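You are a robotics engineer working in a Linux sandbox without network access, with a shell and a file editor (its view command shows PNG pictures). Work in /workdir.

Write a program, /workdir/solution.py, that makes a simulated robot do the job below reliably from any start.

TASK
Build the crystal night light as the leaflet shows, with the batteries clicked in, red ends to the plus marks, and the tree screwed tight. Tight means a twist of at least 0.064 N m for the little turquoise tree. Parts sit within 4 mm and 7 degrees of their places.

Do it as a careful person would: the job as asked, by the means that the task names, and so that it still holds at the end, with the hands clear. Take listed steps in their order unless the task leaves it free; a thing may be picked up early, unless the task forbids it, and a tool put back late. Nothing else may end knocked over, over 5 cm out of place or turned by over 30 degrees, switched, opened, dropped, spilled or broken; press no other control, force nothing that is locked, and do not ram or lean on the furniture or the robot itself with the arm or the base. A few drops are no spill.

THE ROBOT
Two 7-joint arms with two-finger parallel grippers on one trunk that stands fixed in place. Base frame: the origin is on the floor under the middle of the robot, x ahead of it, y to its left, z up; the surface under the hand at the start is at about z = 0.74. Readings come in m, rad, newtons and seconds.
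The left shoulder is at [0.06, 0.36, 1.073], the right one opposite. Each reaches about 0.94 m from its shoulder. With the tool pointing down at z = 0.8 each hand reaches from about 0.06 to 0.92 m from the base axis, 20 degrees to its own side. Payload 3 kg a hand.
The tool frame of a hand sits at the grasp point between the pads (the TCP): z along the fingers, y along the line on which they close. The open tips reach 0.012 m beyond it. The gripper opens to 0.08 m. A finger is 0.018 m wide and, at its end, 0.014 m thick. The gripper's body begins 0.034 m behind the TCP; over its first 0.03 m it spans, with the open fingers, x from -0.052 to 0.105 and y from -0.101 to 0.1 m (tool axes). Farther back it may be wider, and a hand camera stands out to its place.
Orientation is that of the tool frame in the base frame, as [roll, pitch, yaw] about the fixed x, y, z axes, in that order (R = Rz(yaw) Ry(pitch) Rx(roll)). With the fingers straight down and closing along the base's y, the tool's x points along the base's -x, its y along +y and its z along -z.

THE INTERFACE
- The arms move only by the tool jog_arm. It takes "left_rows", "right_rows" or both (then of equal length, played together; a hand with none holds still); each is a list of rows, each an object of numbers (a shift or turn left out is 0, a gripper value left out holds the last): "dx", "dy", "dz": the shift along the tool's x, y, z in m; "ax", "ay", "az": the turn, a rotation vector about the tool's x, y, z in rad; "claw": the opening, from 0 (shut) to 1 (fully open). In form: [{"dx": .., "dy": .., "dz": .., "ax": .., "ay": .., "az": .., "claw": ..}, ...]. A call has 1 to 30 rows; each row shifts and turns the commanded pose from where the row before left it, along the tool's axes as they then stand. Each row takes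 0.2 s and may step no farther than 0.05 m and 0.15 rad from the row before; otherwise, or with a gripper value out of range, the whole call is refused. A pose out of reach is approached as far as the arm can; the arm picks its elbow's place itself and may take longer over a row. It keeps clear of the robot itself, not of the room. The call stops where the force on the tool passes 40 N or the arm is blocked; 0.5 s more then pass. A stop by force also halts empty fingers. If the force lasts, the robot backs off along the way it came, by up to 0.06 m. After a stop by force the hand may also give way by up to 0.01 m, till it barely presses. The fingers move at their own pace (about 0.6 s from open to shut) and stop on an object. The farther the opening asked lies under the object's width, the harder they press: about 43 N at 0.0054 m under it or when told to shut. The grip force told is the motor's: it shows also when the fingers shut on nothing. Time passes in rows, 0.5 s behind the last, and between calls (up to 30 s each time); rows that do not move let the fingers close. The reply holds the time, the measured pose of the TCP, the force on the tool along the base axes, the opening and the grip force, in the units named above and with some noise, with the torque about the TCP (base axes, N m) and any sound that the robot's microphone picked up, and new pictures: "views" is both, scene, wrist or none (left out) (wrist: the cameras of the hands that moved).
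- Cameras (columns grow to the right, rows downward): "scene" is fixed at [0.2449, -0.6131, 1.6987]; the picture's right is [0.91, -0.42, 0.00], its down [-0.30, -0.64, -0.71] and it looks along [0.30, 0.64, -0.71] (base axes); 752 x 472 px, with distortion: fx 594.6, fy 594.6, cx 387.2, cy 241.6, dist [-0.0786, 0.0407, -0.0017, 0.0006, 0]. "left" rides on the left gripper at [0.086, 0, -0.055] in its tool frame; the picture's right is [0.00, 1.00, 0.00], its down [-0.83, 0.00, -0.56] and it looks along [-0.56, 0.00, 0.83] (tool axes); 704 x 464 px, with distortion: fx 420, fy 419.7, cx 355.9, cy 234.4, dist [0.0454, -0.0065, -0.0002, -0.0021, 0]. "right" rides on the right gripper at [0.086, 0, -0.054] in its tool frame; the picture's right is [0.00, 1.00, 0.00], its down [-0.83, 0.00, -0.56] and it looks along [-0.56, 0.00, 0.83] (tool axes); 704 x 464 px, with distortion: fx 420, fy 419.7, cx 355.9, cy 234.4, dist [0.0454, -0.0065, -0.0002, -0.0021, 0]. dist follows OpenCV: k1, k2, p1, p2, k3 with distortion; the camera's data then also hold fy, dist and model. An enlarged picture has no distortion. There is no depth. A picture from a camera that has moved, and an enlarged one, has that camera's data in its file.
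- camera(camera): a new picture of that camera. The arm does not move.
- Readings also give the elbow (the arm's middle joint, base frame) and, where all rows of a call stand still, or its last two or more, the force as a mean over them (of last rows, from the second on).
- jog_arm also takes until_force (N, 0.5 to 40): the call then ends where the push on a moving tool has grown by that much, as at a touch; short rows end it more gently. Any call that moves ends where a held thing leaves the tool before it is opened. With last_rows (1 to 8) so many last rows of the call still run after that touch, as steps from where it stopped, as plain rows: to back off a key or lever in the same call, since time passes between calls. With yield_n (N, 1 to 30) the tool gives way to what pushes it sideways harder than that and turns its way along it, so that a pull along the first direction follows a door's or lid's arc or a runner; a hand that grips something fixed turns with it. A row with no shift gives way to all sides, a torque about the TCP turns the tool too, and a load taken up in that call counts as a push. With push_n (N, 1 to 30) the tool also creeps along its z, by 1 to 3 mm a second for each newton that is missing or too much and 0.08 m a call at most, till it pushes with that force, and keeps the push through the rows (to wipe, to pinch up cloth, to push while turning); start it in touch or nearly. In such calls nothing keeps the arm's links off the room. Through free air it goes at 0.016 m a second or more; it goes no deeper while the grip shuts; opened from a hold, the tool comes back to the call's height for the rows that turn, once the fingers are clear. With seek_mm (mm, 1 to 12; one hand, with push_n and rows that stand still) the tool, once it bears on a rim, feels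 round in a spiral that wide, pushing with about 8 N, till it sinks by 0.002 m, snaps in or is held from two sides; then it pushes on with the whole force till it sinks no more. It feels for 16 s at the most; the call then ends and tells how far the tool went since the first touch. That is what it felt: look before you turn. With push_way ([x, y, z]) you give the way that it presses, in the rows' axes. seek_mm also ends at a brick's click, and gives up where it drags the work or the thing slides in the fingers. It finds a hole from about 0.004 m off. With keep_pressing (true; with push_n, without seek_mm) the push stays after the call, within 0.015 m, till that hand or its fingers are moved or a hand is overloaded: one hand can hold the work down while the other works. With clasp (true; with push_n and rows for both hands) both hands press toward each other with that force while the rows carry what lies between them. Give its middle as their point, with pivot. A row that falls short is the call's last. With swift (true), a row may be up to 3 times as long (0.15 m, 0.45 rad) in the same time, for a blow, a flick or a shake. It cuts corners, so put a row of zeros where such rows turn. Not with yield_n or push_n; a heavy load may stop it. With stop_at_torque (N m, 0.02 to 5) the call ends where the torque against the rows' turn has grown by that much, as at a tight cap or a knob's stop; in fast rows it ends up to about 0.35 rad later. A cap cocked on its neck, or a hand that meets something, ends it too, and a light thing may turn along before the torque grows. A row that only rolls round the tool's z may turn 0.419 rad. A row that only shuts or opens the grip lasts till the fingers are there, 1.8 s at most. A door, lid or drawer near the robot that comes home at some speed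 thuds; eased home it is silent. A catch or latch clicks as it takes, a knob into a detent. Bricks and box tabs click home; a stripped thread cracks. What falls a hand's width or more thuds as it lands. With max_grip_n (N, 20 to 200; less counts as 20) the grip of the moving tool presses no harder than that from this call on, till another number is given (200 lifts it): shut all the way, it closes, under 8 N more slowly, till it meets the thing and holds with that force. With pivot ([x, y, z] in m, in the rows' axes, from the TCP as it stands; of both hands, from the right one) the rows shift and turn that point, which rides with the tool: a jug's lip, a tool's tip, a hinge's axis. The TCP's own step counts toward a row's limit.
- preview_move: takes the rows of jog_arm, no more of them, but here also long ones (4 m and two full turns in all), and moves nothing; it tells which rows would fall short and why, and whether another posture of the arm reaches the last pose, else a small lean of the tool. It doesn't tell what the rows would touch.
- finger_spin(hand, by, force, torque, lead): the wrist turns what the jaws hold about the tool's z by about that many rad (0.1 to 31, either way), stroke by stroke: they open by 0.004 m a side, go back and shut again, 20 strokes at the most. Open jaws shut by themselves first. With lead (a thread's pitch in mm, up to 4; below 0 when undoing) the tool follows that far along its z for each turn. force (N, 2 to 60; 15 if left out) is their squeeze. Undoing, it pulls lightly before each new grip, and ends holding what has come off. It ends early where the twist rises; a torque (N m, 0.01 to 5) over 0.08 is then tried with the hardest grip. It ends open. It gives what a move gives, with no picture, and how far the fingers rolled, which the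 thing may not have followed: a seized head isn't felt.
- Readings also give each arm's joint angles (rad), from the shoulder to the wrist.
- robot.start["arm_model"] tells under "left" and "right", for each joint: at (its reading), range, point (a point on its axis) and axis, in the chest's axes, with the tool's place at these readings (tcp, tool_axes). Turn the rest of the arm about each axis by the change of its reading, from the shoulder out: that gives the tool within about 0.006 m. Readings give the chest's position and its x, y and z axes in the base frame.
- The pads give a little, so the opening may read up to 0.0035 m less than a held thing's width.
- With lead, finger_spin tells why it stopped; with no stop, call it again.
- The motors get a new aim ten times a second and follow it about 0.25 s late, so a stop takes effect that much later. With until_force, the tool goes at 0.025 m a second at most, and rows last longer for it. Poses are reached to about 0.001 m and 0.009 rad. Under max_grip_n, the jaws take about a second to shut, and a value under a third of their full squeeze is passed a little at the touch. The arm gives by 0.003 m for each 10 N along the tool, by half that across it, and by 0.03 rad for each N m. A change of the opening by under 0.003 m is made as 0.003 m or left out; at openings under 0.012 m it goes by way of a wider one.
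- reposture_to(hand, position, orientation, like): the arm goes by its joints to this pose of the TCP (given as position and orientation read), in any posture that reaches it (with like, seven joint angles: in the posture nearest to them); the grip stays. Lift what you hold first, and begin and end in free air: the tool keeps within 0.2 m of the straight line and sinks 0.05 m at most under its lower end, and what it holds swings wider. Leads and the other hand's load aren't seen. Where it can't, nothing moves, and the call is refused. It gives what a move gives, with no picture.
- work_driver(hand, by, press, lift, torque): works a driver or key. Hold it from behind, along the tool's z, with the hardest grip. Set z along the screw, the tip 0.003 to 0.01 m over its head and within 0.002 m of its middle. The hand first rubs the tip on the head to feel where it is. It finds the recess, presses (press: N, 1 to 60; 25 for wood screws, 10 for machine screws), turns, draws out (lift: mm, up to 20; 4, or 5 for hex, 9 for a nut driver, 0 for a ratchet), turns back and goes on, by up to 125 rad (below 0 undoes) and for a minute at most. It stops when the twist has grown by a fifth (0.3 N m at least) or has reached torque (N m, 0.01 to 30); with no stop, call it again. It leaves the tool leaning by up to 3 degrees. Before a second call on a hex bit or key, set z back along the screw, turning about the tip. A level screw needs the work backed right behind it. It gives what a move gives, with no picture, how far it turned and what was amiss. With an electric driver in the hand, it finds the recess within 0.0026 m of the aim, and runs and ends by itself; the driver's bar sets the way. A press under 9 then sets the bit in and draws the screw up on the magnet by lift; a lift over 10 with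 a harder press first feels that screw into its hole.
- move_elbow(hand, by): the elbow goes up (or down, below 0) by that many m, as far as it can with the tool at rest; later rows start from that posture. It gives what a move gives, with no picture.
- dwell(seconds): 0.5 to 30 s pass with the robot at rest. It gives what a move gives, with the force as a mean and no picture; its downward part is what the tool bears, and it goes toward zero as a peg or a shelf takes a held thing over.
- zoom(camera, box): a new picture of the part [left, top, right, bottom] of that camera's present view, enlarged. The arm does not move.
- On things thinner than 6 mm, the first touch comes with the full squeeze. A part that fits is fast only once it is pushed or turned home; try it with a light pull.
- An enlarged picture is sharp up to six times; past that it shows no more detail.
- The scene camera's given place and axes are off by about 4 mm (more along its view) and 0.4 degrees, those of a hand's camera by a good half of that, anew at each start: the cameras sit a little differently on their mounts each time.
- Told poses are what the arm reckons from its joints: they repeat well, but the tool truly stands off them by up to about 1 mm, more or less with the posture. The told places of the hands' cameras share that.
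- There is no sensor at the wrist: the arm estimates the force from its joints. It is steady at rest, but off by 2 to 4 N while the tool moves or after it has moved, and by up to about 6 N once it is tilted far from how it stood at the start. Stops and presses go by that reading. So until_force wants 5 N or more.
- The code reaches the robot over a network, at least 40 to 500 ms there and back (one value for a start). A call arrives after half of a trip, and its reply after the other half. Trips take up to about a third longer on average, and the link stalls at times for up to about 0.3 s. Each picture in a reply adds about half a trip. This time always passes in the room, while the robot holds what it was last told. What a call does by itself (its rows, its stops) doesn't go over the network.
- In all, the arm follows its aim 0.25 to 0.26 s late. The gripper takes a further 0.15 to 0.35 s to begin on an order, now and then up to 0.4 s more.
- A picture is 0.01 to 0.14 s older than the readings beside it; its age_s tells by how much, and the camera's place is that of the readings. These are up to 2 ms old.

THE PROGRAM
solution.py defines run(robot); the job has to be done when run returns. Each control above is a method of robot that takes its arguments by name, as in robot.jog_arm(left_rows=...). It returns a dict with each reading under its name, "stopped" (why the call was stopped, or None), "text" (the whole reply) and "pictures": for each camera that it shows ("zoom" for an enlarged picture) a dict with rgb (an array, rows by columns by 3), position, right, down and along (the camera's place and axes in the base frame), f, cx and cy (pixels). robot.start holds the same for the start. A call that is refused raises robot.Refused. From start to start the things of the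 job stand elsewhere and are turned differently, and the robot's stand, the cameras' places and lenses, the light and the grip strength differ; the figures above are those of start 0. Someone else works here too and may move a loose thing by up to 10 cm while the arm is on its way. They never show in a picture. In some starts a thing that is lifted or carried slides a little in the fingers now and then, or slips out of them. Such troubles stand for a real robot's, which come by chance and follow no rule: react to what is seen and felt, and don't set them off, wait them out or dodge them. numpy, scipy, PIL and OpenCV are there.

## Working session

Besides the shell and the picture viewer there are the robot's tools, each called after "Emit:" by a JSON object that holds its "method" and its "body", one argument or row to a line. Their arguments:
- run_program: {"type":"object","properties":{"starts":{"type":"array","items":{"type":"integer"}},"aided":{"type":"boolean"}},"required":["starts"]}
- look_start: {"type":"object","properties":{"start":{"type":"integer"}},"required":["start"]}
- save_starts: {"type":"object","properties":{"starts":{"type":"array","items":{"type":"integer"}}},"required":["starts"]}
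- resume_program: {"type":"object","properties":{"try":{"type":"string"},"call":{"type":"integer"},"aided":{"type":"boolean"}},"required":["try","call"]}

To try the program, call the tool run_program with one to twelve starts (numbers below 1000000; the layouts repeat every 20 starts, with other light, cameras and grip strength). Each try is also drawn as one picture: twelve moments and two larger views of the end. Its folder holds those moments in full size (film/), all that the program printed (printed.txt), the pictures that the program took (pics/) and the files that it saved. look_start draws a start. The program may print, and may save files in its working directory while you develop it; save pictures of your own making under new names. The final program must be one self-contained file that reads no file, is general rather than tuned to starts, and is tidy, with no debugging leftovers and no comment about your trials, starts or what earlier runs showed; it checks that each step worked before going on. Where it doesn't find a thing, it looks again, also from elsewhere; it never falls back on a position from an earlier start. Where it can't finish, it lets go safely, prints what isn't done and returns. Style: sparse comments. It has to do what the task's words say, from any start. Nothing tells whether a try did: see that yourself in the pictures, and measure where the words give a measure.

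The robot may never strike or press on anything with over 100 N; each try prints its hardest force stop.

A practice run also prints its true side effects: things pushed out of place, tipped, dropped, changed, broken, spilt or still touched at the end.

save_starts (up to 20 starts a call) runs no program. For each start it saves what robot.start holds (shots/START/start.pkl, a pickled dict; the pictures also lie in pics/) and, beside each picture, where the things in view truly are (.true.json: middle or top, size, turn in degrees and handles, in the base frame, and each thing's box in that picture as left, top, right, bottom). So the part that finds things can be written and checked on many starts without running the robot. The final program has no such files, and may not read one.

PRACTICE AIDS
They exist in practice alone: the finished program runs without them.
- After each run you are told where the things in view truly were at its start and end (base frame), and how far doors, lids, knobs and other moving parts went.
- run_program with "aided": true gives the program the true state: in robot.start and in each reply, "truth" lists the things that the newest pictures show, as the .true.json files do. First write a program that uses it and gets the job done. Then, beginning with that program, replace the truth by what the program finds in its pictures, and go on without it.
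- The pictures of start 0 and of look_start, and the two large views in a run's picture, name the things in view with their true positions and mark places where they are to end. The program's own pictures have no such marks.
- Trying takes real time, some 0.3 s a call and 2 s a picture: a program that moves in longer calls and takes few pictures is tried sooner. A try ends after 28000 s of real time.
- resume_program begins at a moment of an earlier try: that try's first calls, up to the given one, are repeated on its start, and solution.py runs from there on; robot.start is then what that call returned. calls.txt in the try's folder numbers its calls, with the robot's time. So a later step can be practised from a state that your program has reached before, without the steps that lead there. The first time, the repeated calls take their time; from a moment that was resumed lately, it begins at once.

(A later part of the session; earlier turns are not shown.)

```bash
cd /workdir && cat src/g_build.py
```

```text
# ---------------------------------------------------------------- the job

# Heights over the seat in mm: where a part arrives, where it can first touch, and from where on it may sit tight.
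# Then the forces that press it home, and how far the fingers open to leave it.
Fitting = namedtuple('Fitting', 'over entry snug pushes slack')
FITTINGS = {
    BATTERY: Fitting(38, 12, 7.5, (14, 20, 26), 0), BOARD: Fitting(35, 7, 2.5, (12,), 12),
    COVER: Fitting(60, 26, 2.5, (12,), 12), CRYSTAL: Fitting(42, 8, 4, (12,), 10),
    TREE: Fitting(45, 10, 5, (5,), 12), CASE: Fitting(150, 50, 3, (8,), 12),
}
STEPS = [BATTERY] * 3 + [BOARD, COVER] + [CRYSTAL] * 4 + [TREE, CASE]
SLIGHT_LEANS = (0, -10, 10, -20, 20)
STEEP_LEANS = (-55, -48, -40, -32, -24, 24, 32, 40, 48, 55)


def spun(T, order):
    return [T @ turn(Z, 2 * np.pi * k / order) for k in range(order)]


def camera_over(x, y, z, pitch):
    """The tool pose for a camera at this place, looking down and so many degrees ahead."""
    return shift(x, y, z) @ turn(Y, (34.2 - pitch) * DEG) @ DOWN @ pose(-CAMERA[:3, 3])


class Builder:
    def __init__(self, robot):
        self.robot = robot
        self.arm = Arm(robot)
        self.scene = Scene()
        self.planner = Planner(self.arm, self.scene)
        self.load = None
        self.load_width = 0.0
        self.ready = False

    # ---- moving and looking

    def carried(self):
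        return Thing(self.load.kind, self.arm.T @ self.load.T)

    def travel(self, q):
        for stop in self.planner.route(q, self.load):
            self.arm.swing(stop)
            self.check_grip()

    def visit(self, tools):
        """Goes to the first of these poses that can be had with room to spare."""
        tools, boxes = np.array(tools), self.scene.obstacles()
        q, cost = self.planner.postures(tools, tools, boxes)
        good = (cost < 4) & (self.planner.hand_room(tools, self.arm.width, boxes) > 15 * MM)
        if self.load:
            good &= self.planner.load_room(tools, self.load, boxes) > 20 * MM
        if good.any():
            self.travel(q[np.argmax(good)])
        return good.any()

    def overview(self, stations):
        scene, views = self.scene, []
        corner = np.array([scene.front, scene.left, scene.table])
        for ahead, aside, height, pitch in stations:
            if self.visit([camera_over(*corner + (ahead + d, -aside, height), pitch - 150 * min(d, 0))
                           for d in (0, 0.04, -0.04, -0.08, -0.12)]):
                view = self.arm.look(screens([self.carried()]) if self.load else [])
                pixels = view.project(grid(range(50, 400, 8), range(-600, -30, 8), [0]) + corner)
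                pixels = pixels[view.frames(pixels) & pick_pixels(view.clear, pixels)]
                grey = np.median(pick_pixels(view.rgb, pixels), 0)
                view.balance(grey)
                self.arm.grey = self.arm.grey * grey / grey.mean()
                views.append(view)
        return views

    def survey(self, elsewhere=0):
        stations = np.array([(0.13, 0.24, 0.48, 12), (0.3, 0.2, 0.48, 18), (0.27, 0.52, 0.48, 12), (0.13, 0.58, 0.48, 12)])
        stations += np.array([(0, 0, 0, 0), (0.06, 0.07, -0.06, -8), (-0.03, -0.04, 0.05, 0)])[elsewhere % 3]
        if abs(self.arm.T[1, 3] - self.scene.left) > 0.4:
            stations = stations[::-1]
        views = self.overview(stations)
        self.scene.update(views, self.load)
        return views

    def calibrate(self, far_views):
        """Finds how the camera truly sits on the hand, from views of the base."""
        base, views = self.scene.carrier, list(far_views)
        for distance, yaw, lean in ((0.17, 0, -22), (0.15, 70, 0), (0.15, -70, 0), (0.24, 0, 20)):
            aims = [pose(base.middle) @ turn(Z, yaw * k * DEG) @ turn(Y, lean * k * DEG) @ DOWN
                    @ pose(-CAMERA[:3, 3] - (distance + d) * CAMERA[:3, 2]) for d in (0, 0.06) for k in (1, 0.7, 0.4)]
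            if self.visit(aims):
                views.append(self.arm.look())
        play = np.r_[leeway(2.5, 3, 0.3, 0.3), leeway(4, 0, 0, 3)]
        others = self.scene.screens(base)

        def placed(a):
            for view in views:
                view.T = view.tool @ CAMERA @ nudge(a[:6] * play[:6])
            return base.T @ nudge(a[6:] * play[6:])

        def errors(a):
            T = placed(a)
            return np.concatenate([misfit(view, edges, T)[edges.found] for view, edges in sets])

        amount = np.zeros(12)
        for reach in np.array((7, 5, 3, 2, 1.2, 0.8)) * MM:
            T = placed(amount)
            sets = [(view, find_edges(view, BASE.shapes, T, reach, others)) for view in views]
            amount = settle(errors, amount, reach)
        T = placed(amount)
        close = [agreement([view], BASE.shapes, T, 0.8 * MM, others) for view in views[len(far_views):]]
        log('calibration', amount * play / MM, np.array(close))
        if len(close) < 2 or min(close) < 0.4:
            raise Trouble('the views of the base disagree')
        self.arm.mount = CAMERA @ nudge(amount[:6] * play[:6])
        base.T = T

    def prepare(self, elsewhere=0):
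        self.scene.find_borders(self.overview([(0.17, 0.18, 0.47, 0), (0.3, 0.16, 0.47, 15)]))
        views = self.survey(elsewhere)
        if not self.scene.carrier:
            raise Trouble('the base is not seen')
        self.calibrate(views)
        self.scene.find_borders(views)
        self.scene.loose = []
        self.scene.update(views)
        self.ready = True

    def inspect(self, views, thing):
        """Corrects a loose thing's pose from close views."""
        kind, others, propped = thing.kind, self.scene.screens(thing), self.scene.propped(thing)
        poses = [refine(views, kind, T, propped, others, (1.5, 0.8, 0.6)) for T in kind.lookalikes(thing.T)]
        shares = [agreement(views, kind.shapes, T, 0.5 * MM, others) for T in poses]
        T = poses[np.argmax(shares)]
        log('inspect', kind.name, propped, np.array(shares), change(thing, T))
        if max(shares) < 0.35:
            thing.merit = 0
            raise Trouble(f'the {kind.name} is not where it was')
        thing.T = T

    def glance(self):
        """Looks whether everything is still in its place, and surveys the table if not."""
        scene = self.scene
        views = self.overview([(0.19, 0.34, 0.5, 6)])
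        things = [scene.carrier] + scene.loose + [thing for thing in scene.fitted if thing.kind is CRYSTAL]
        DBG['gone'] = []
        changed = not views or any([thing.merit and scene.gone(views, thing) for thing in things])
        log('glance', changed, *[g for g in DBG['gone'] if changed or float(g[4:8]) < 0.45 or int(g[9:]) > 2])
        if changed:
            self.survey()

    def check_carrier(self, view, slack, least):
        carrier = self.scene.carrier
        others = self.scene.screens(carrier) + (screens([self.carried()]) if self.load else [])
        T = fit([view], carrier.kind.shapes, carrier.T, carrier.T, leeway(slack, 0, 0, slack),
                (2 * slack, slack, 1, 0.6), others)
        share = agreement([view], carrier.kind.shapes, T, MM, others)
        log('carrier', round(share, 2), change(carrier, T))
        if share < least:
            raise Trouble(f'the {carrier.kind.name} is not where it was')
        self.scene.move_carrier(T)

    def check_grip(self):
        if self.load and self.arm.width < self.load_width - 6 * MM:
            name, self.load = self.load.kind.name, None
            raise Trouble(f'the {name} slipped out of the fingers')

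    def measure_load(self, view):
        """Measures how the thing lies in the fingers, also after a slide. Tells whether it is seen there."""
        self.check_grip()
        load, tool = self.load, self.arm.T
        play = np.array([3 * MM, 0.5 * MM, 1.5 * MM, 0.5 * DEG, 4 * DEG, 1.5 * DEG])
        best, share = None, 0
        for sag, swing in product((0, 6 * MM, 12 * MM), np.array((0, -12, 12, -26, 26)) * DEG):
            start = raised(tool @ turn(Y, swing) @ load.T, -sag)
            T = fit([view], load.kind.shapes, start, tool, play, (6, 3, 1.5, 0.8, 0.6))
            found = agreement([view], load.kind.shapes, T, MM)
            if found > share + 0.05:
                best, share = T, found
            if share > 0.75:
                break
        log('load', load.kind.name, round(share, 2), step_of(inv(tool) @ (tool @ load.T if best is None else best) @ inv(load.T)) / leeway(1, 1, 1, 1), (sag, swing) if sag or swing else '')
        if share > 0.4:
            load.T = inv(tool) @ best
        return share > 0.4

    def check_load(self, view):
        if not self.measure_load(view):
            raise Misfit(f'the {self.load.kind.name} is not in the fingers as it was taken')

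    # ---- what to move where

    def due(self):
        done = [thing.kind.name for thing in self.scene.fitted + [self.scene.carrier]]
        return next((kind for k, kind in enumerate(STEPS) if done.count(kind.name) <= STEPS[:k].count(kind)), None)

    def seats(self, kind):
        """The free seats for this kind, on the base or the cover."""
        if kind is BATTERY:
            seats = [along((0, y * MM, BATTERY_SEAT * MM), X) @ turn(Z, roll * DEG) for y in BAYS for roll in (0, -10, 10)]
        elif kind is CRYSTAL:
            seats = [T for x, y in SOCKETS for T in spun(flat(np.array((x, y, COVER_TOP - SOCKET_DEPTH)) * MM, np.pi / 2), 6)]
        else:
            height, order = {BOARD: (BOARD_SEAT, 1), COVER: (PLINTH, 4), TREE: (BOSS_TOP, 24), CASE: (0, 4)}[kind]
            seats = spun(shift(z=height * MM), order)
        seats = [self.scene.carrier.T @ T for T in seats]
        free = [T for T in seats if all(apart(T, other.T) > 10 * MM for other in self.scene.fitted if other.kind is kind)]
        return free[:3] if kind is BATTERY and len(free) == len(seats) else free

    def to_seat(self, thing):
        fitting, lying = FITTINGS[thing.kind], lean_of(thing.T) > 0.5
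        leans = {TREE: () if lying else (0,), CRYSTAL: STEEP_LEANS if lying else SLIGHT_LEANS}.get(thing.kind, SLIGHT_LEANS)
        return Errand(self.seats(thing.kind), fitting.over * MM, leans, fitting.slack * MM)

    def to_table(self, thing):
        """Errands that leave the thing in a roomy place, standing rather than lying."""
        for rest in thing.kind.rests:
            middle = carry(rest, thing.kind.middle) * (1, 1, 0)
            radius = np.linalg.norm((carry(rest, thing.kind.skin) - middle)[:, :2], axis=1).max()
            goals = [T @ pose(-middle) @ rest for spot in self.planner.free_spots(thing, radius) for T in spun(pose(spot), 12)]
            tipping = abs(lean_of(rest) - lean_of(thing.T)) > 0.5
            yield Errand(goals, 45 * MM, STEEP_LEANS if tipping else SLIGHT_LEANS, 12 * MM)

    def handy(self, thing):
        """Whether a thing that lay like this could be installed, or at least be stood up."""
        if thing.kind is not self.due():
            return True
        errands = [self.to_seat(thing)]
        if abs(lean_of(thing.T) - lean_of(thing.kind.rests[0])) > 0.5:
            errands.append(next(self.to_table(thing)))
        return any(self.planner.plan(thing, errand) for errand in errands)

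    def choose(self, kind):
        """A thing to take and its errand: the part that is due, or else one that is in its way."""
        def planned(things, errands):
            plans = [(self.planner.plan(thing, errand), thing, errand) for thing in things for errand in errands(thing)]
            return min((p for p in plans if p[0]), key=lambda p: p[0].cost, default=None)

        def aside(thing):
            return next(([errand] for errand in self.to_table(thing) if self.planner.plan(thing, errand)), [])

        def for_itself():
            return planned(wanted, lambda thing: [self.to_seat(thing)]) or planned(wanted, aside)

        wanted = [thing for thing in self.scene.of(kind) if thing.merit]
        if not wanted:
            raise Trouble(f'no {kind.name} is seen')
        choice = for_itself()
        neighbours = [other for other in self.scene.loose if other.kind.holds and other.merit and other not in wanted]
        neighbours.sort(key=lambda other: min(box.gap(thing.middle) for thing in wanted for box in other.boxes()))
        for other in [] if choice else neighbours[:4]:
            self.scene.loose.remove(other)
            freed = for_itself()
            self.scene.loose.append(other)
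            choice = freed and planned([other], aside)
            if choice:
                break
        if not choice:
            raise Trouble(f'the hand cannot get at the {kind.name}')
        return choice

    # ---- handling

    def take(self, plan, thing, errand):
        arm = self.arm
        for _ in range(3):
            log('== take', thing.kind.name, round(plan.cost, 1), thing.middle / MM, 'lean', round(180 - lean_of(thing.T @ plan.grasp) / DEG), plan.width, plan.opening)
            self.travel(plan.posture)
            arm.open(plan.opening)
            views, expected = [arm.look()], thing.T
            self.inspect(views, thing)
            if apart(thing.T, expected) < 2.5 * MM and angle_between(thing.T, expected) < 4 * DEG:
                break
            plan = self.planner.plan(thing, errand)
            if not plan:
                raise Trouble(f'the hand cannot get at the {thing.kind.name}')
        else:
            raise Trouble(f'the {thing.kind.name} does not keep its place')
        arm.reach(backed(thing.T @ plan.grasp, 27 * MM), stride=6 * MM)
        self.inspect(views + [arm.look()], thing)
        grasp = thing.T @ plan.grasp
        arm.glide(backed(grasp, 16 * MM), 3 * MM, until_force=9)
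        arm.glide(grasp, 2.5 * MM, until_force=9)
        if apart(arm.T, grasp) > 2.5 * MM:
            raise Trouble(f'the fingers did not get down to the {thing.kind.name}')
        arm.shut(thing.kind.squeeze)
        if not -5.5 * MM < arm.width - plan.width < 3 * MM:
            arm.open(plan.opening)
            raise Trouble(f'the fingers missed the {thing.kind.name}')
        held = inv(arm.T) @ thing.T
        held[1, 3] -= carry(held, plan.grasp[:3, 3])[1]
        self.load, self.load_width = Thing(thing.kind, held), arm.width
        self.scene.loose.remove(thing)
        arm.glide(raised(arm.T, 15 * MM), 4 * MM)
        self.check_grip()
        arm.reach(raised(arm.T, 25 * MM), 3 * MM)
        self.check_load(arm.look())

    def let_go(self, slack):
        arm = self.arm
        arm.open(arm.width + max(slack, 4.5 * MM))
        thing, self.load = self.carried(), None
        clear = backed(arm.T, HOVER)
        arm.glide(backed(arm.T, 20 * MM), 4 * MM)
        arm.reach(clear, 3 * MM)
        return thing

    def set_down(self, goal):
        arm = self.arm
        self.measure_load(arm.look())
        home = goal @ inv(self.load.T)
        arm.reach(raised(home, 30 * MM), 3 * MM, stride=5 * MM, until_force=12)
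        arm.glide(raised(home, -3 * MM), 1.2 * MM, until_force=6)
        self.check_grip()
        thing = self.let_go(12 * MM)
        thing.T = goal
        self.scene.loose.append(thing)
        self.inspect([arm.look()], thing)

    def line_up(self, place):
        """Brings the load right over its place on the carrier, by sight of both. Tells the tool's pose there."""
        arm, scene, fitting = self.arm, self.scene, FITTINGS[self.load.kind]
        for height, slack, least in ((fitting.over, 3, 0.4), (fitting.entry + 8, 1, 0.2)):
            arm.reach(raised(scene.carrier.T @ place @ inv(self.load.T), height * MM), stride=8 * MM)
            view = arm.look()
            self.check_load(view)
            self.check_carrier(view, slack, least)
            home = scene.carrier.T @ place @ inv(self.load.T)
            if self.planner.hand_room(home[None], arm.width, scene.obstacles())[0] < -2 * MM:
                raise Misfit(f'the {self.load.kind.name} lies badly in the fingers')
        return home

    def insert(self, home):
        """Lowers the load by feel and presses it home. Tells whether it went in."""
        arm, fitting = self.arm, FITTINGS[self.load.kind]
        arm.snapped = False
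        for height in (fitting.entry + 5, fitting.entry + 2, -1.5):
            if not arm.glide(raised(home, height * MM), 1.3 * MM, until_force=7):
                break
        log('height', (arm.T[:3, 3] - home[:3, 3]) / MM)
        self.check_grip()
        if arm.T[2, 3] - home[2, 3] > (fitting.entry + 4) * MM:
            return False
        if arm.T[2, 3] - home[2, 3] > fitting.snug * MM:
            arm.push(fitting.pushes[0], seek_mm=3)
        for force in fitting.pushes:
            if arm.snapped or arm.T[2, 3] - home[2, 3] > fitting.snug * MM:
                break
            arm.push(force)
        log('height', (arm.T[:3, 3] - home[:3, 3]) / MM)
        self.check_grip()
        return arm.T[2, 3] - home[2, 3] < fitting.snug * MM

    def click_in(self, battery):
        """Presses the battery down with shut fingers. Tells whether it snapped in or lies as low as it should."""
        arm, axis = self.arm, battery.T[:3, 2]
        axes = arm.T[:3, :3]
        way = unit(axes[:, 2] - axis * (axis @ axes[:, 2]))
        standoff = 7.16 * MM + np.abs(way @ axes) @ (9 * MM, 14 * MM, TIP)
        arm.shut(40)
        for offset, force in ((0, 22), (0, 30), (-8 * MM, 30), (8 * MM, 30)):
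            top = pose(battery.middle + offset * axis - standoff * way, axes)
            arm.reach(raised(top, 15 * MM))
            arm.glide(top, 1.3 * MM, until_force=7)
            arm.push(force)
            proud = (top[:3, 3] - arm.T[:3, 3]) @ way
            log('top', proud / MM)
            arm.glide(raised(arm.T, 20 * MM), 4 * MM)
            if arm.snapped or proud < 1.5 * MM:
                break
        arm.reach(raised(top, 50 * MM), 3 * MM)
        arm.open(0.04)
        return arm.snapped or proud < 1.5 * MM

    def screw_tight(self, seat):
        """Turns the tree until the twist rises at the end of its thread."""
        arm = self.arm
        upright = flat(carry(seat, (0, 0, 60.3 * MM)), yaw_of(arm.T @ DOWN)) @ DOWN
        log('upright', step_of(inv(arm.T) @ upright) / leeway(1, 1, 1, 1))
        if apart(arm.T, upright) > 2 * MM or angle_between(arm.T, upright) > 1.5 * DEG:
            arm.open(arm.width + 12 * MM)
            arm.reach(upright, stride=2 * MM, until_force=9)
        rolled = 0
        while rolled < 50:
            rolled += max(arm.spin(25), 1)
            if arm.stopped:
                break
        if rolled < 10 or 'twist' not in (arm.stopped or ''):
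            arm.spin(-min(rolled + 7, 30))
            self.let_go(12 * MM)
            raise Trouble('the tree did not screw down')

    def install(self, seat):
        kind, scene = self.load.kind, self.scene
        place = inv(scene.carrier.T) @ seat
        if not any(self.insert(self.line_up(place)) for _ in range(3)):
            raise Misfit(f'the {kind.name} does not go in')
        seat = scene.carrier.T @ place
        if kind is TREE:
            self.screw_tight(seat)
        thing = self.let_go(FITTINGS[kind].slack * MM)
        thing.T = seat
        scene.loose.append(thing)
        if kind is BATTERY and not (self.arm.snapped or self.click_in(thing)):
            raise Trouble('the battery did not click in')
        view, others = self.arm.look(), scene.screens(thing)
        T = refine([view], kind, seat, False, others, (1.5, 0.8, 0.6))
        share = agreement([view], kind.shapes, T, MM, others)
        log('seated', kind.name, round(share, 2), change(thing, T))
        if share < 0.4 or apart(T, seat) > 4 * MM:
            raise Trouble(f'the {kind.name} is not in its place')
        scene.loose.remove(thing)
        if kind is COVER:
            thing, scene.carrier = scene.carrier, Thing(SET_COVER, T)
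        scene.fitted.append(thing)

    def deliver(self, installing=True):
        """Installs the load if it is due and the hand fits there; else sets it on the table."""
        thing = self.carried()
        straight = thing.kind is not TREE or lean_of(self.load.T) > 165 * DEG
        if installing and thing.kind is self.due() and straight:
            for seat, posture in self.planner.deliveries(self.load, self.to_seat(thing)):
                self.travel(posture)
                return self.install(seat)
        for errand in self.to_table(thing):
            ways = self.planner.deliveries(self.load, errand)
            if ways:
                goal, posture = next((way for way in ways[::2] if self.handy(Thing(thing.kind, way[0]))), ways[-1])
                self.travel(posture)
                return self.set_down(goal)
        raise Trouble(f'there is no place for the {thing.kind.name}')

    # ---- the whole job

    def back_off(self):
        """Draws the hand out of whatever it was doing."""
        arm = self.arm
        if self.load:
            arm.glide(raised(arm.T, FITTINGS[self.load.kind].over * MM), 6 * MM)
        elif arm.T[2, 3] < self.scene.table + 0.22:
            arm.glide(backed(arm.T, HOVER), 6 * MM)

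    def recover(self, trouble, attempt):
        self.back_off()
        self.check_grip()
        if self.load and isinstance(trouble, Misfit):
            self.deliver(installing=False)
        if self.ready:
            self.survey(attempt)
            report(self)

    def build(self):
        trouble, setbacks = None, 0
        for _ in range(45):
            try:
                if trouble:
                    self.recover(trouble, setbacks)
                    trouble = None
                if not self.ready:
                    self.prepare(setbacks)
                    report(self)
                if not self.due():
                    return
                if not self.load:
                    self.glance()
                    self.take(*self.choose(self.due()))
                self.deliver()
            except (Trouble, self.robot.Refused) as error:
                print('Setback:', error)
                trouble, setbacks = error, setbacks + 1
                if setbacks > MOST:
                    return
```

```bash
cd /workdir && cat src/w_debug.py tmp/x_all.py mk.py lg.sh sub.py; cat tmp/ck.py
```

```text
import pickle, time, re, base64, traceback
np.set_printoptions(precision=1, suppress=True, linewidth=200)
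DBG = dict(calls=0, truth={}, n=0, b=None, pics=0)
KINDS = dict(BASE=BASE, BATTERY=BATTERY, BOARD=BOARD, COVER=COVER, CRYSTAL=CRYSTAL, TREE=TREE, CASE=CASE, LEAFLET=LEAFLET, STAND=STAND, BLOCK=BLOCK, REST=REST, SET_COVER=SET_COVER)
KEY = {v: k for k, v in KINDS.items()}
LOG = None
_print = print
def print(*a):
    _print(*a, file=LOG)
    if LOG and a and str(a[0]).startswith('Setback'): _print(DBG['calls'], *a)
def log(*a): print(f"[{DBG['calls']}]", *[np.array2string(x, precision=2) if isinstance(x, np.ndarray) else x for x in a])
def change(thing, T): return step_of(inv(pose(thing.middle)) @ T @ inv(thing.T) @ pose(thing.middle)) / leeway(1, 1, 1, 1)
def OFFSET(kind): return np.eye(4)
NAMES = {'base': 'weighted lamp base', 'battery': 'blue battery', 'board': 'green lamp board', 'cover': 'lamp cover', 'crystal': 'rose quartz crystal', 'tree': 'little turquoise tree', 'case': 'clear case', 'block': 'crystal block', 'rest': 'battery rest'}
class Spy:
    def __init__(self, robot): self.r = robot; self.start = robot.start; self.Refused = robot.Refused
    def __getattr__(self, name):
        def call(**k):
            if DBG['b'] is not None: CK[DBG['calls']] = dump(DBG['b'])
            DBG['calls'] += 1
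            try: r = getattr(self.r, name)(**k)
            except self.r.Refused as e:
                log(name, 'REFUSED', str(e)[:300]); raise
            if 'left' in r.get('pictures', {}) and DBG.get('cam'):
                p = r['pictures']['left']; T = pose(r['left_position'], Rotation.from_euler('xyz', r['left_orientation']).as_matrix()) @ CAMERA
                C = pose(p['position'], Rotation.from_matrix(np.column_stack([p['right'], p['down'], p['along']])).as_matrix())
                print('   cam', step_of(inv(T) @ C) / MM, 'world', (C[:3, 3] - T[:3, 3]) / MM, step_of(C @ inv(T))[3:] / MM)
            if r.get('truth'): DBG['truth'] = r['truth']
            if 'left_position' in r:
                lines = [l for l in r['text'].split('\n') if l.strip() and not re.match(r'(time_s|left_|right_|chest|truth|picture|stopped|left joint|right joint)', l.strip())]
                opts = ' '.join(f'{a[:5]}={v}' for a, v in k.items() if a not in ('left_rows', 'position', 'orientation', 'like', 'hand', 'push_way'))
                dq = np.abs(np.array(r['left_joint angles']) - k['like']).max() if 'like' in k else 0
                st = re.sub(r'the force on the tool changed.*', 'touch', (r['stopped'] or '').replace('stopped in ', '').replace(' (left hand)', ''))
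                print(f"  {DBG['calls']} t={r['time_s']:.0f} {name[:3]} {len(k.get('left_rows', []))} {opts} p={np.array(r['left_position'])/MM} F={np.array(r['left_ft_force'])} w={r['left_width']/MM:.1f} g={r['left_grip_force']:.0f}", f'dq={dq:.2f}' if dq > 0.3 else '', st, ' '.join(lines)[:600])
            return r
        return call
CK = {}
def dump(b):
    f = lambda t: t and (KEY[t.kind], t.T.tolist(), float(t.merit))
    s = b.scene
    return dict(mount=b.arm.mount.tolist(), grey=b.arm.grey.tolist(), front=float(s.front), left=float(s.left), fixed=[f(t) for t in s.fixed], loose=[f(t) for t in s.loose], fitted=[f(t) for t in s.fitted], carrier=f(s.carrier), load=f(b.load), load_width=float(b.load_width))
MOST = 7
def restore(b, d):
    b.ready = d['carrier'] is not None
    f = lambda t: t and Thing(KINDS[t[0]], rigid(np.array(t[1])), t[2])
    s = b.scene
    b.arm.mount, b.arm.grey, s.front, s.left = np.array(d['mount']), np.array(d['grey']), d['front'], d['left']
    s.fixed, s.loose, s.fitted = ([f(t) for t in d[k]] for k in ('fixed', 'loose', 'fitted'))
    s.carrier, b.load, b.load_width = f(d['carrier']), f(d['load']), d['load_width']
def report(b, kinds=None):
    for t in b.scene.things:
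        if kinds and t.kind.name not in kinds: continue
        tr = [x for x in DBG['truth'] or [] if x['name'] == NAMES.get(t.kind.name)]
        e = ''
        if tr:
            x = min(tr, key=lambda x: np.linalg.norm(t.middle - x['centre']))
            if np.linalg.norm(t.middle - x['centre']) < 0.02: e = f"err {(t.middle - x['centre'])/MM} yaw {x['yaw']} tilt {x['tilt']}"
        print(f"     {t.kind.name} m={t.merit:.2f} {t.middle/MM} yaw {yaw_of(t.T)/DEG:.1f} lean {lean_of(t.T)/DEG:.1f}", e)
_agreement = agreement
def agreement(views, model, T, tolerance, others=(), trust=0):
    a = _agreement(views, model, T, tolerance, others, trust)
    if len(views) <= 2:
        v = views[-1]
        if not hasattr(v, 'name'):
            v.name = f"ov_{DBG['calls']:03d}_{DBG['n']}.jpg"; DBG['n'] += 1; v.marks = {}
        if a >= v.marks.get(id(model), (0,))[0]:
            e = find_edges(v, model, T, 2 * tolerance, others)
            v.marks[id(model)] = (a, v.project(carry(T, e.points)), e.found & (np.abs(misfit(v, e, T)) < tolerance))
        im = np.clip(v.rgb, 0, 255).astype(np.uint8)[..., ::-1].copy()
        for _, ps, ok in v.marks.values():
            for p, f in zip(ps, ok): cv2.circle(im, tuple(int(c) for c in p * 8), 8, (0, 255, 0) if f else (0, 0, 255), -1, cv2.LINE_AA, 3)
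        cv2.imwrite(v.name, im)
    return a
RESUME = None
def begin(robot):
    global LOG
    LOG = open('log.txt', 'w', buffering=1)
    b = Builder(Spy(robot))
    if RESUME: DBG['calls'] = RESUME[0]; restore(b, RESUME[1])
    DBG['b'] = b
    return b
def finish(b):
    CK[DBG['calls']] = dump(b); pickle.dump(CK, open('ck.pkl', 'wb')); LOG.close()

def run(robot):
    b = begin(robot)
    try:
        if not RESUME:
            b.robot.reposture_to(hand='right', position=[0.38, -0.48, 1.12], orientation=[np.pi, 0, np.pi])
        b.build()
        b.back_off()
        b.overview([(0.2, 0.34, 0.46, 14)])
        log('END due', b.due() and b.due().name); report(b, [k.name for k in STEPS] + ['base'])
    except Exception:
        print(traceback.format_exc()); _print(traceback.format_exc()[-500:])
    finish(b)
"""mk.py tail.py [run call]: builds solution.py (dev), optionally with the state before the call after `call` of that run."""
import sys, glob, pickle
s = ''.join(open(f).read() for f in sorted(glob.glob('/workdir/src/[a-w]_*.py')))
if len(sys.argv) > 2:
    d = glob.glob(f'/workdir/runs/{sys.argv[2]}*/ck.pkl'); assert len(d) == 1, d
    s = s.replace('RESUME = None', 'RESUME = ' + repr((int(sys.argv[3]), pickle.load(open(d[0], 'rb'))[int(sys.argv[3])])))
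s += open(sys.argv[1]).read()
compile(s, 'solution.py', 'exec'); open('/workdir/solution.py', 'w').write(s)
#!/bin/bash
# lg.sh run [from to]: log without call lines unless range given
for x in $(ls -d /workdir/runs/$1*/log.txt); do echo "## $x"
if [ -z "$2" ]; then grep -v '^\.\.\.' $x | grep -v '^$' | grep -vE '^  [0-9]+ t=' | cut -c1-200
else awk -v a=$2 -v b=$3 '/^  [0-9]+ t=/{n=$1} n>=a&&n<=b' $x | grep -v '^\.\.\.' | grep -v '^$' | grep -vE 'jog 1 views|^     ' | sed 's/(the readings.*measured one//; s/stops so far.*//; s/the force on the tool passed its limit at/LIMIT/' | cut -c1-${W:-240}; fi; done
def sub(f,a,b,n=1):
    f='/workdir/src/'+{'a':'a_geom','b':'b_vision','c':'c_parts','d':'d_arm','e':'e_scene','f':'f_plan','g':'g_build','w':'w_debug'}[f]+'.py'
    s=open(f).read(); assert a in s,(f,a); open(f,'w').write(s.replace(a,b,n))
import sys; sys.path.insert(0,'/workdir'); sys.path.insert(0,'/workdir/tmp')
from sv import *
import os
g=load(*sorted(glob.glob('/workdir/src/[a-w]_*.py'))); globals().update(g)
class R: pass
def state(run,call=None):
    f=glob.glob(f'/workdir/runs/{run}*/ck.pkl')[0]; ck=pickle.load(open(f,'rb'))
    r=R(); r.start=sv(int(f.split('start')[1].split('/')[0])%20)['start']; b=Builder(r); restore(b,ck[call or max(ck)]); return b
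def pic(run,n):
    f=glob.glob(f'/workdir/runs/{run}*/pics/{n:03d}_left.png')[0]; d=json.load(open(f[:-3]+'json')); d['rgb']=cv2.imread(f)[...,::-1]; return d
def calls(run):
    """my call number -> picture number, for wrist looks"""
    d=glob.glob(f'/workdir/runs/{run}*/')[0]
    mine=[int(l.split()[0]) for l in open(d+'log.txt') if re.match(r'  \d+ t=.*views=wrist',l)]
    pics=sorted(int(os.path.basename(f)[:3]) for f in glob.glob(d+'pics/*_left.png'))
    return dict(zip(mine[::-1],pics[::-1]))
def view(run,call,b,over=False):
    d=glob.glob(f'/workdir/runs/{run}*/')[0]
    line=[l for l in open(d+'log.txt') if l.startswith(f'  {call} t=')][0]
    p=pic(run,calls(run)[call]); C=pose(p['position'],Rotation.from_matrix(np.column_stack([p['right'],p['down'],p['along']])).as_matrix())
    T=C@inv(CAMERA); T[:3,3]=np.array(re.search(r'p=\[(.*?)\]',line)[1].split(),float)*MM
    w=float(re.search(r' w=([\d.]+)',line)[1])*MM
    v=View(p,T,b.arm.mount,[Box(s,T,2*MM) for s in finger_solids(w)]); v.balance(b.arm.grey)
    if over:
        s=b.scene; px=v.project(grid(range(50,400,8),range(-600,-30,8),[0])+(s.front,s.left,s.table)); px=px[v.frames(px)&pick_pixels(v.clear,px)]
        v.balance(np.median(pick_pixels(v.rgb,px),0))
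    return v
```

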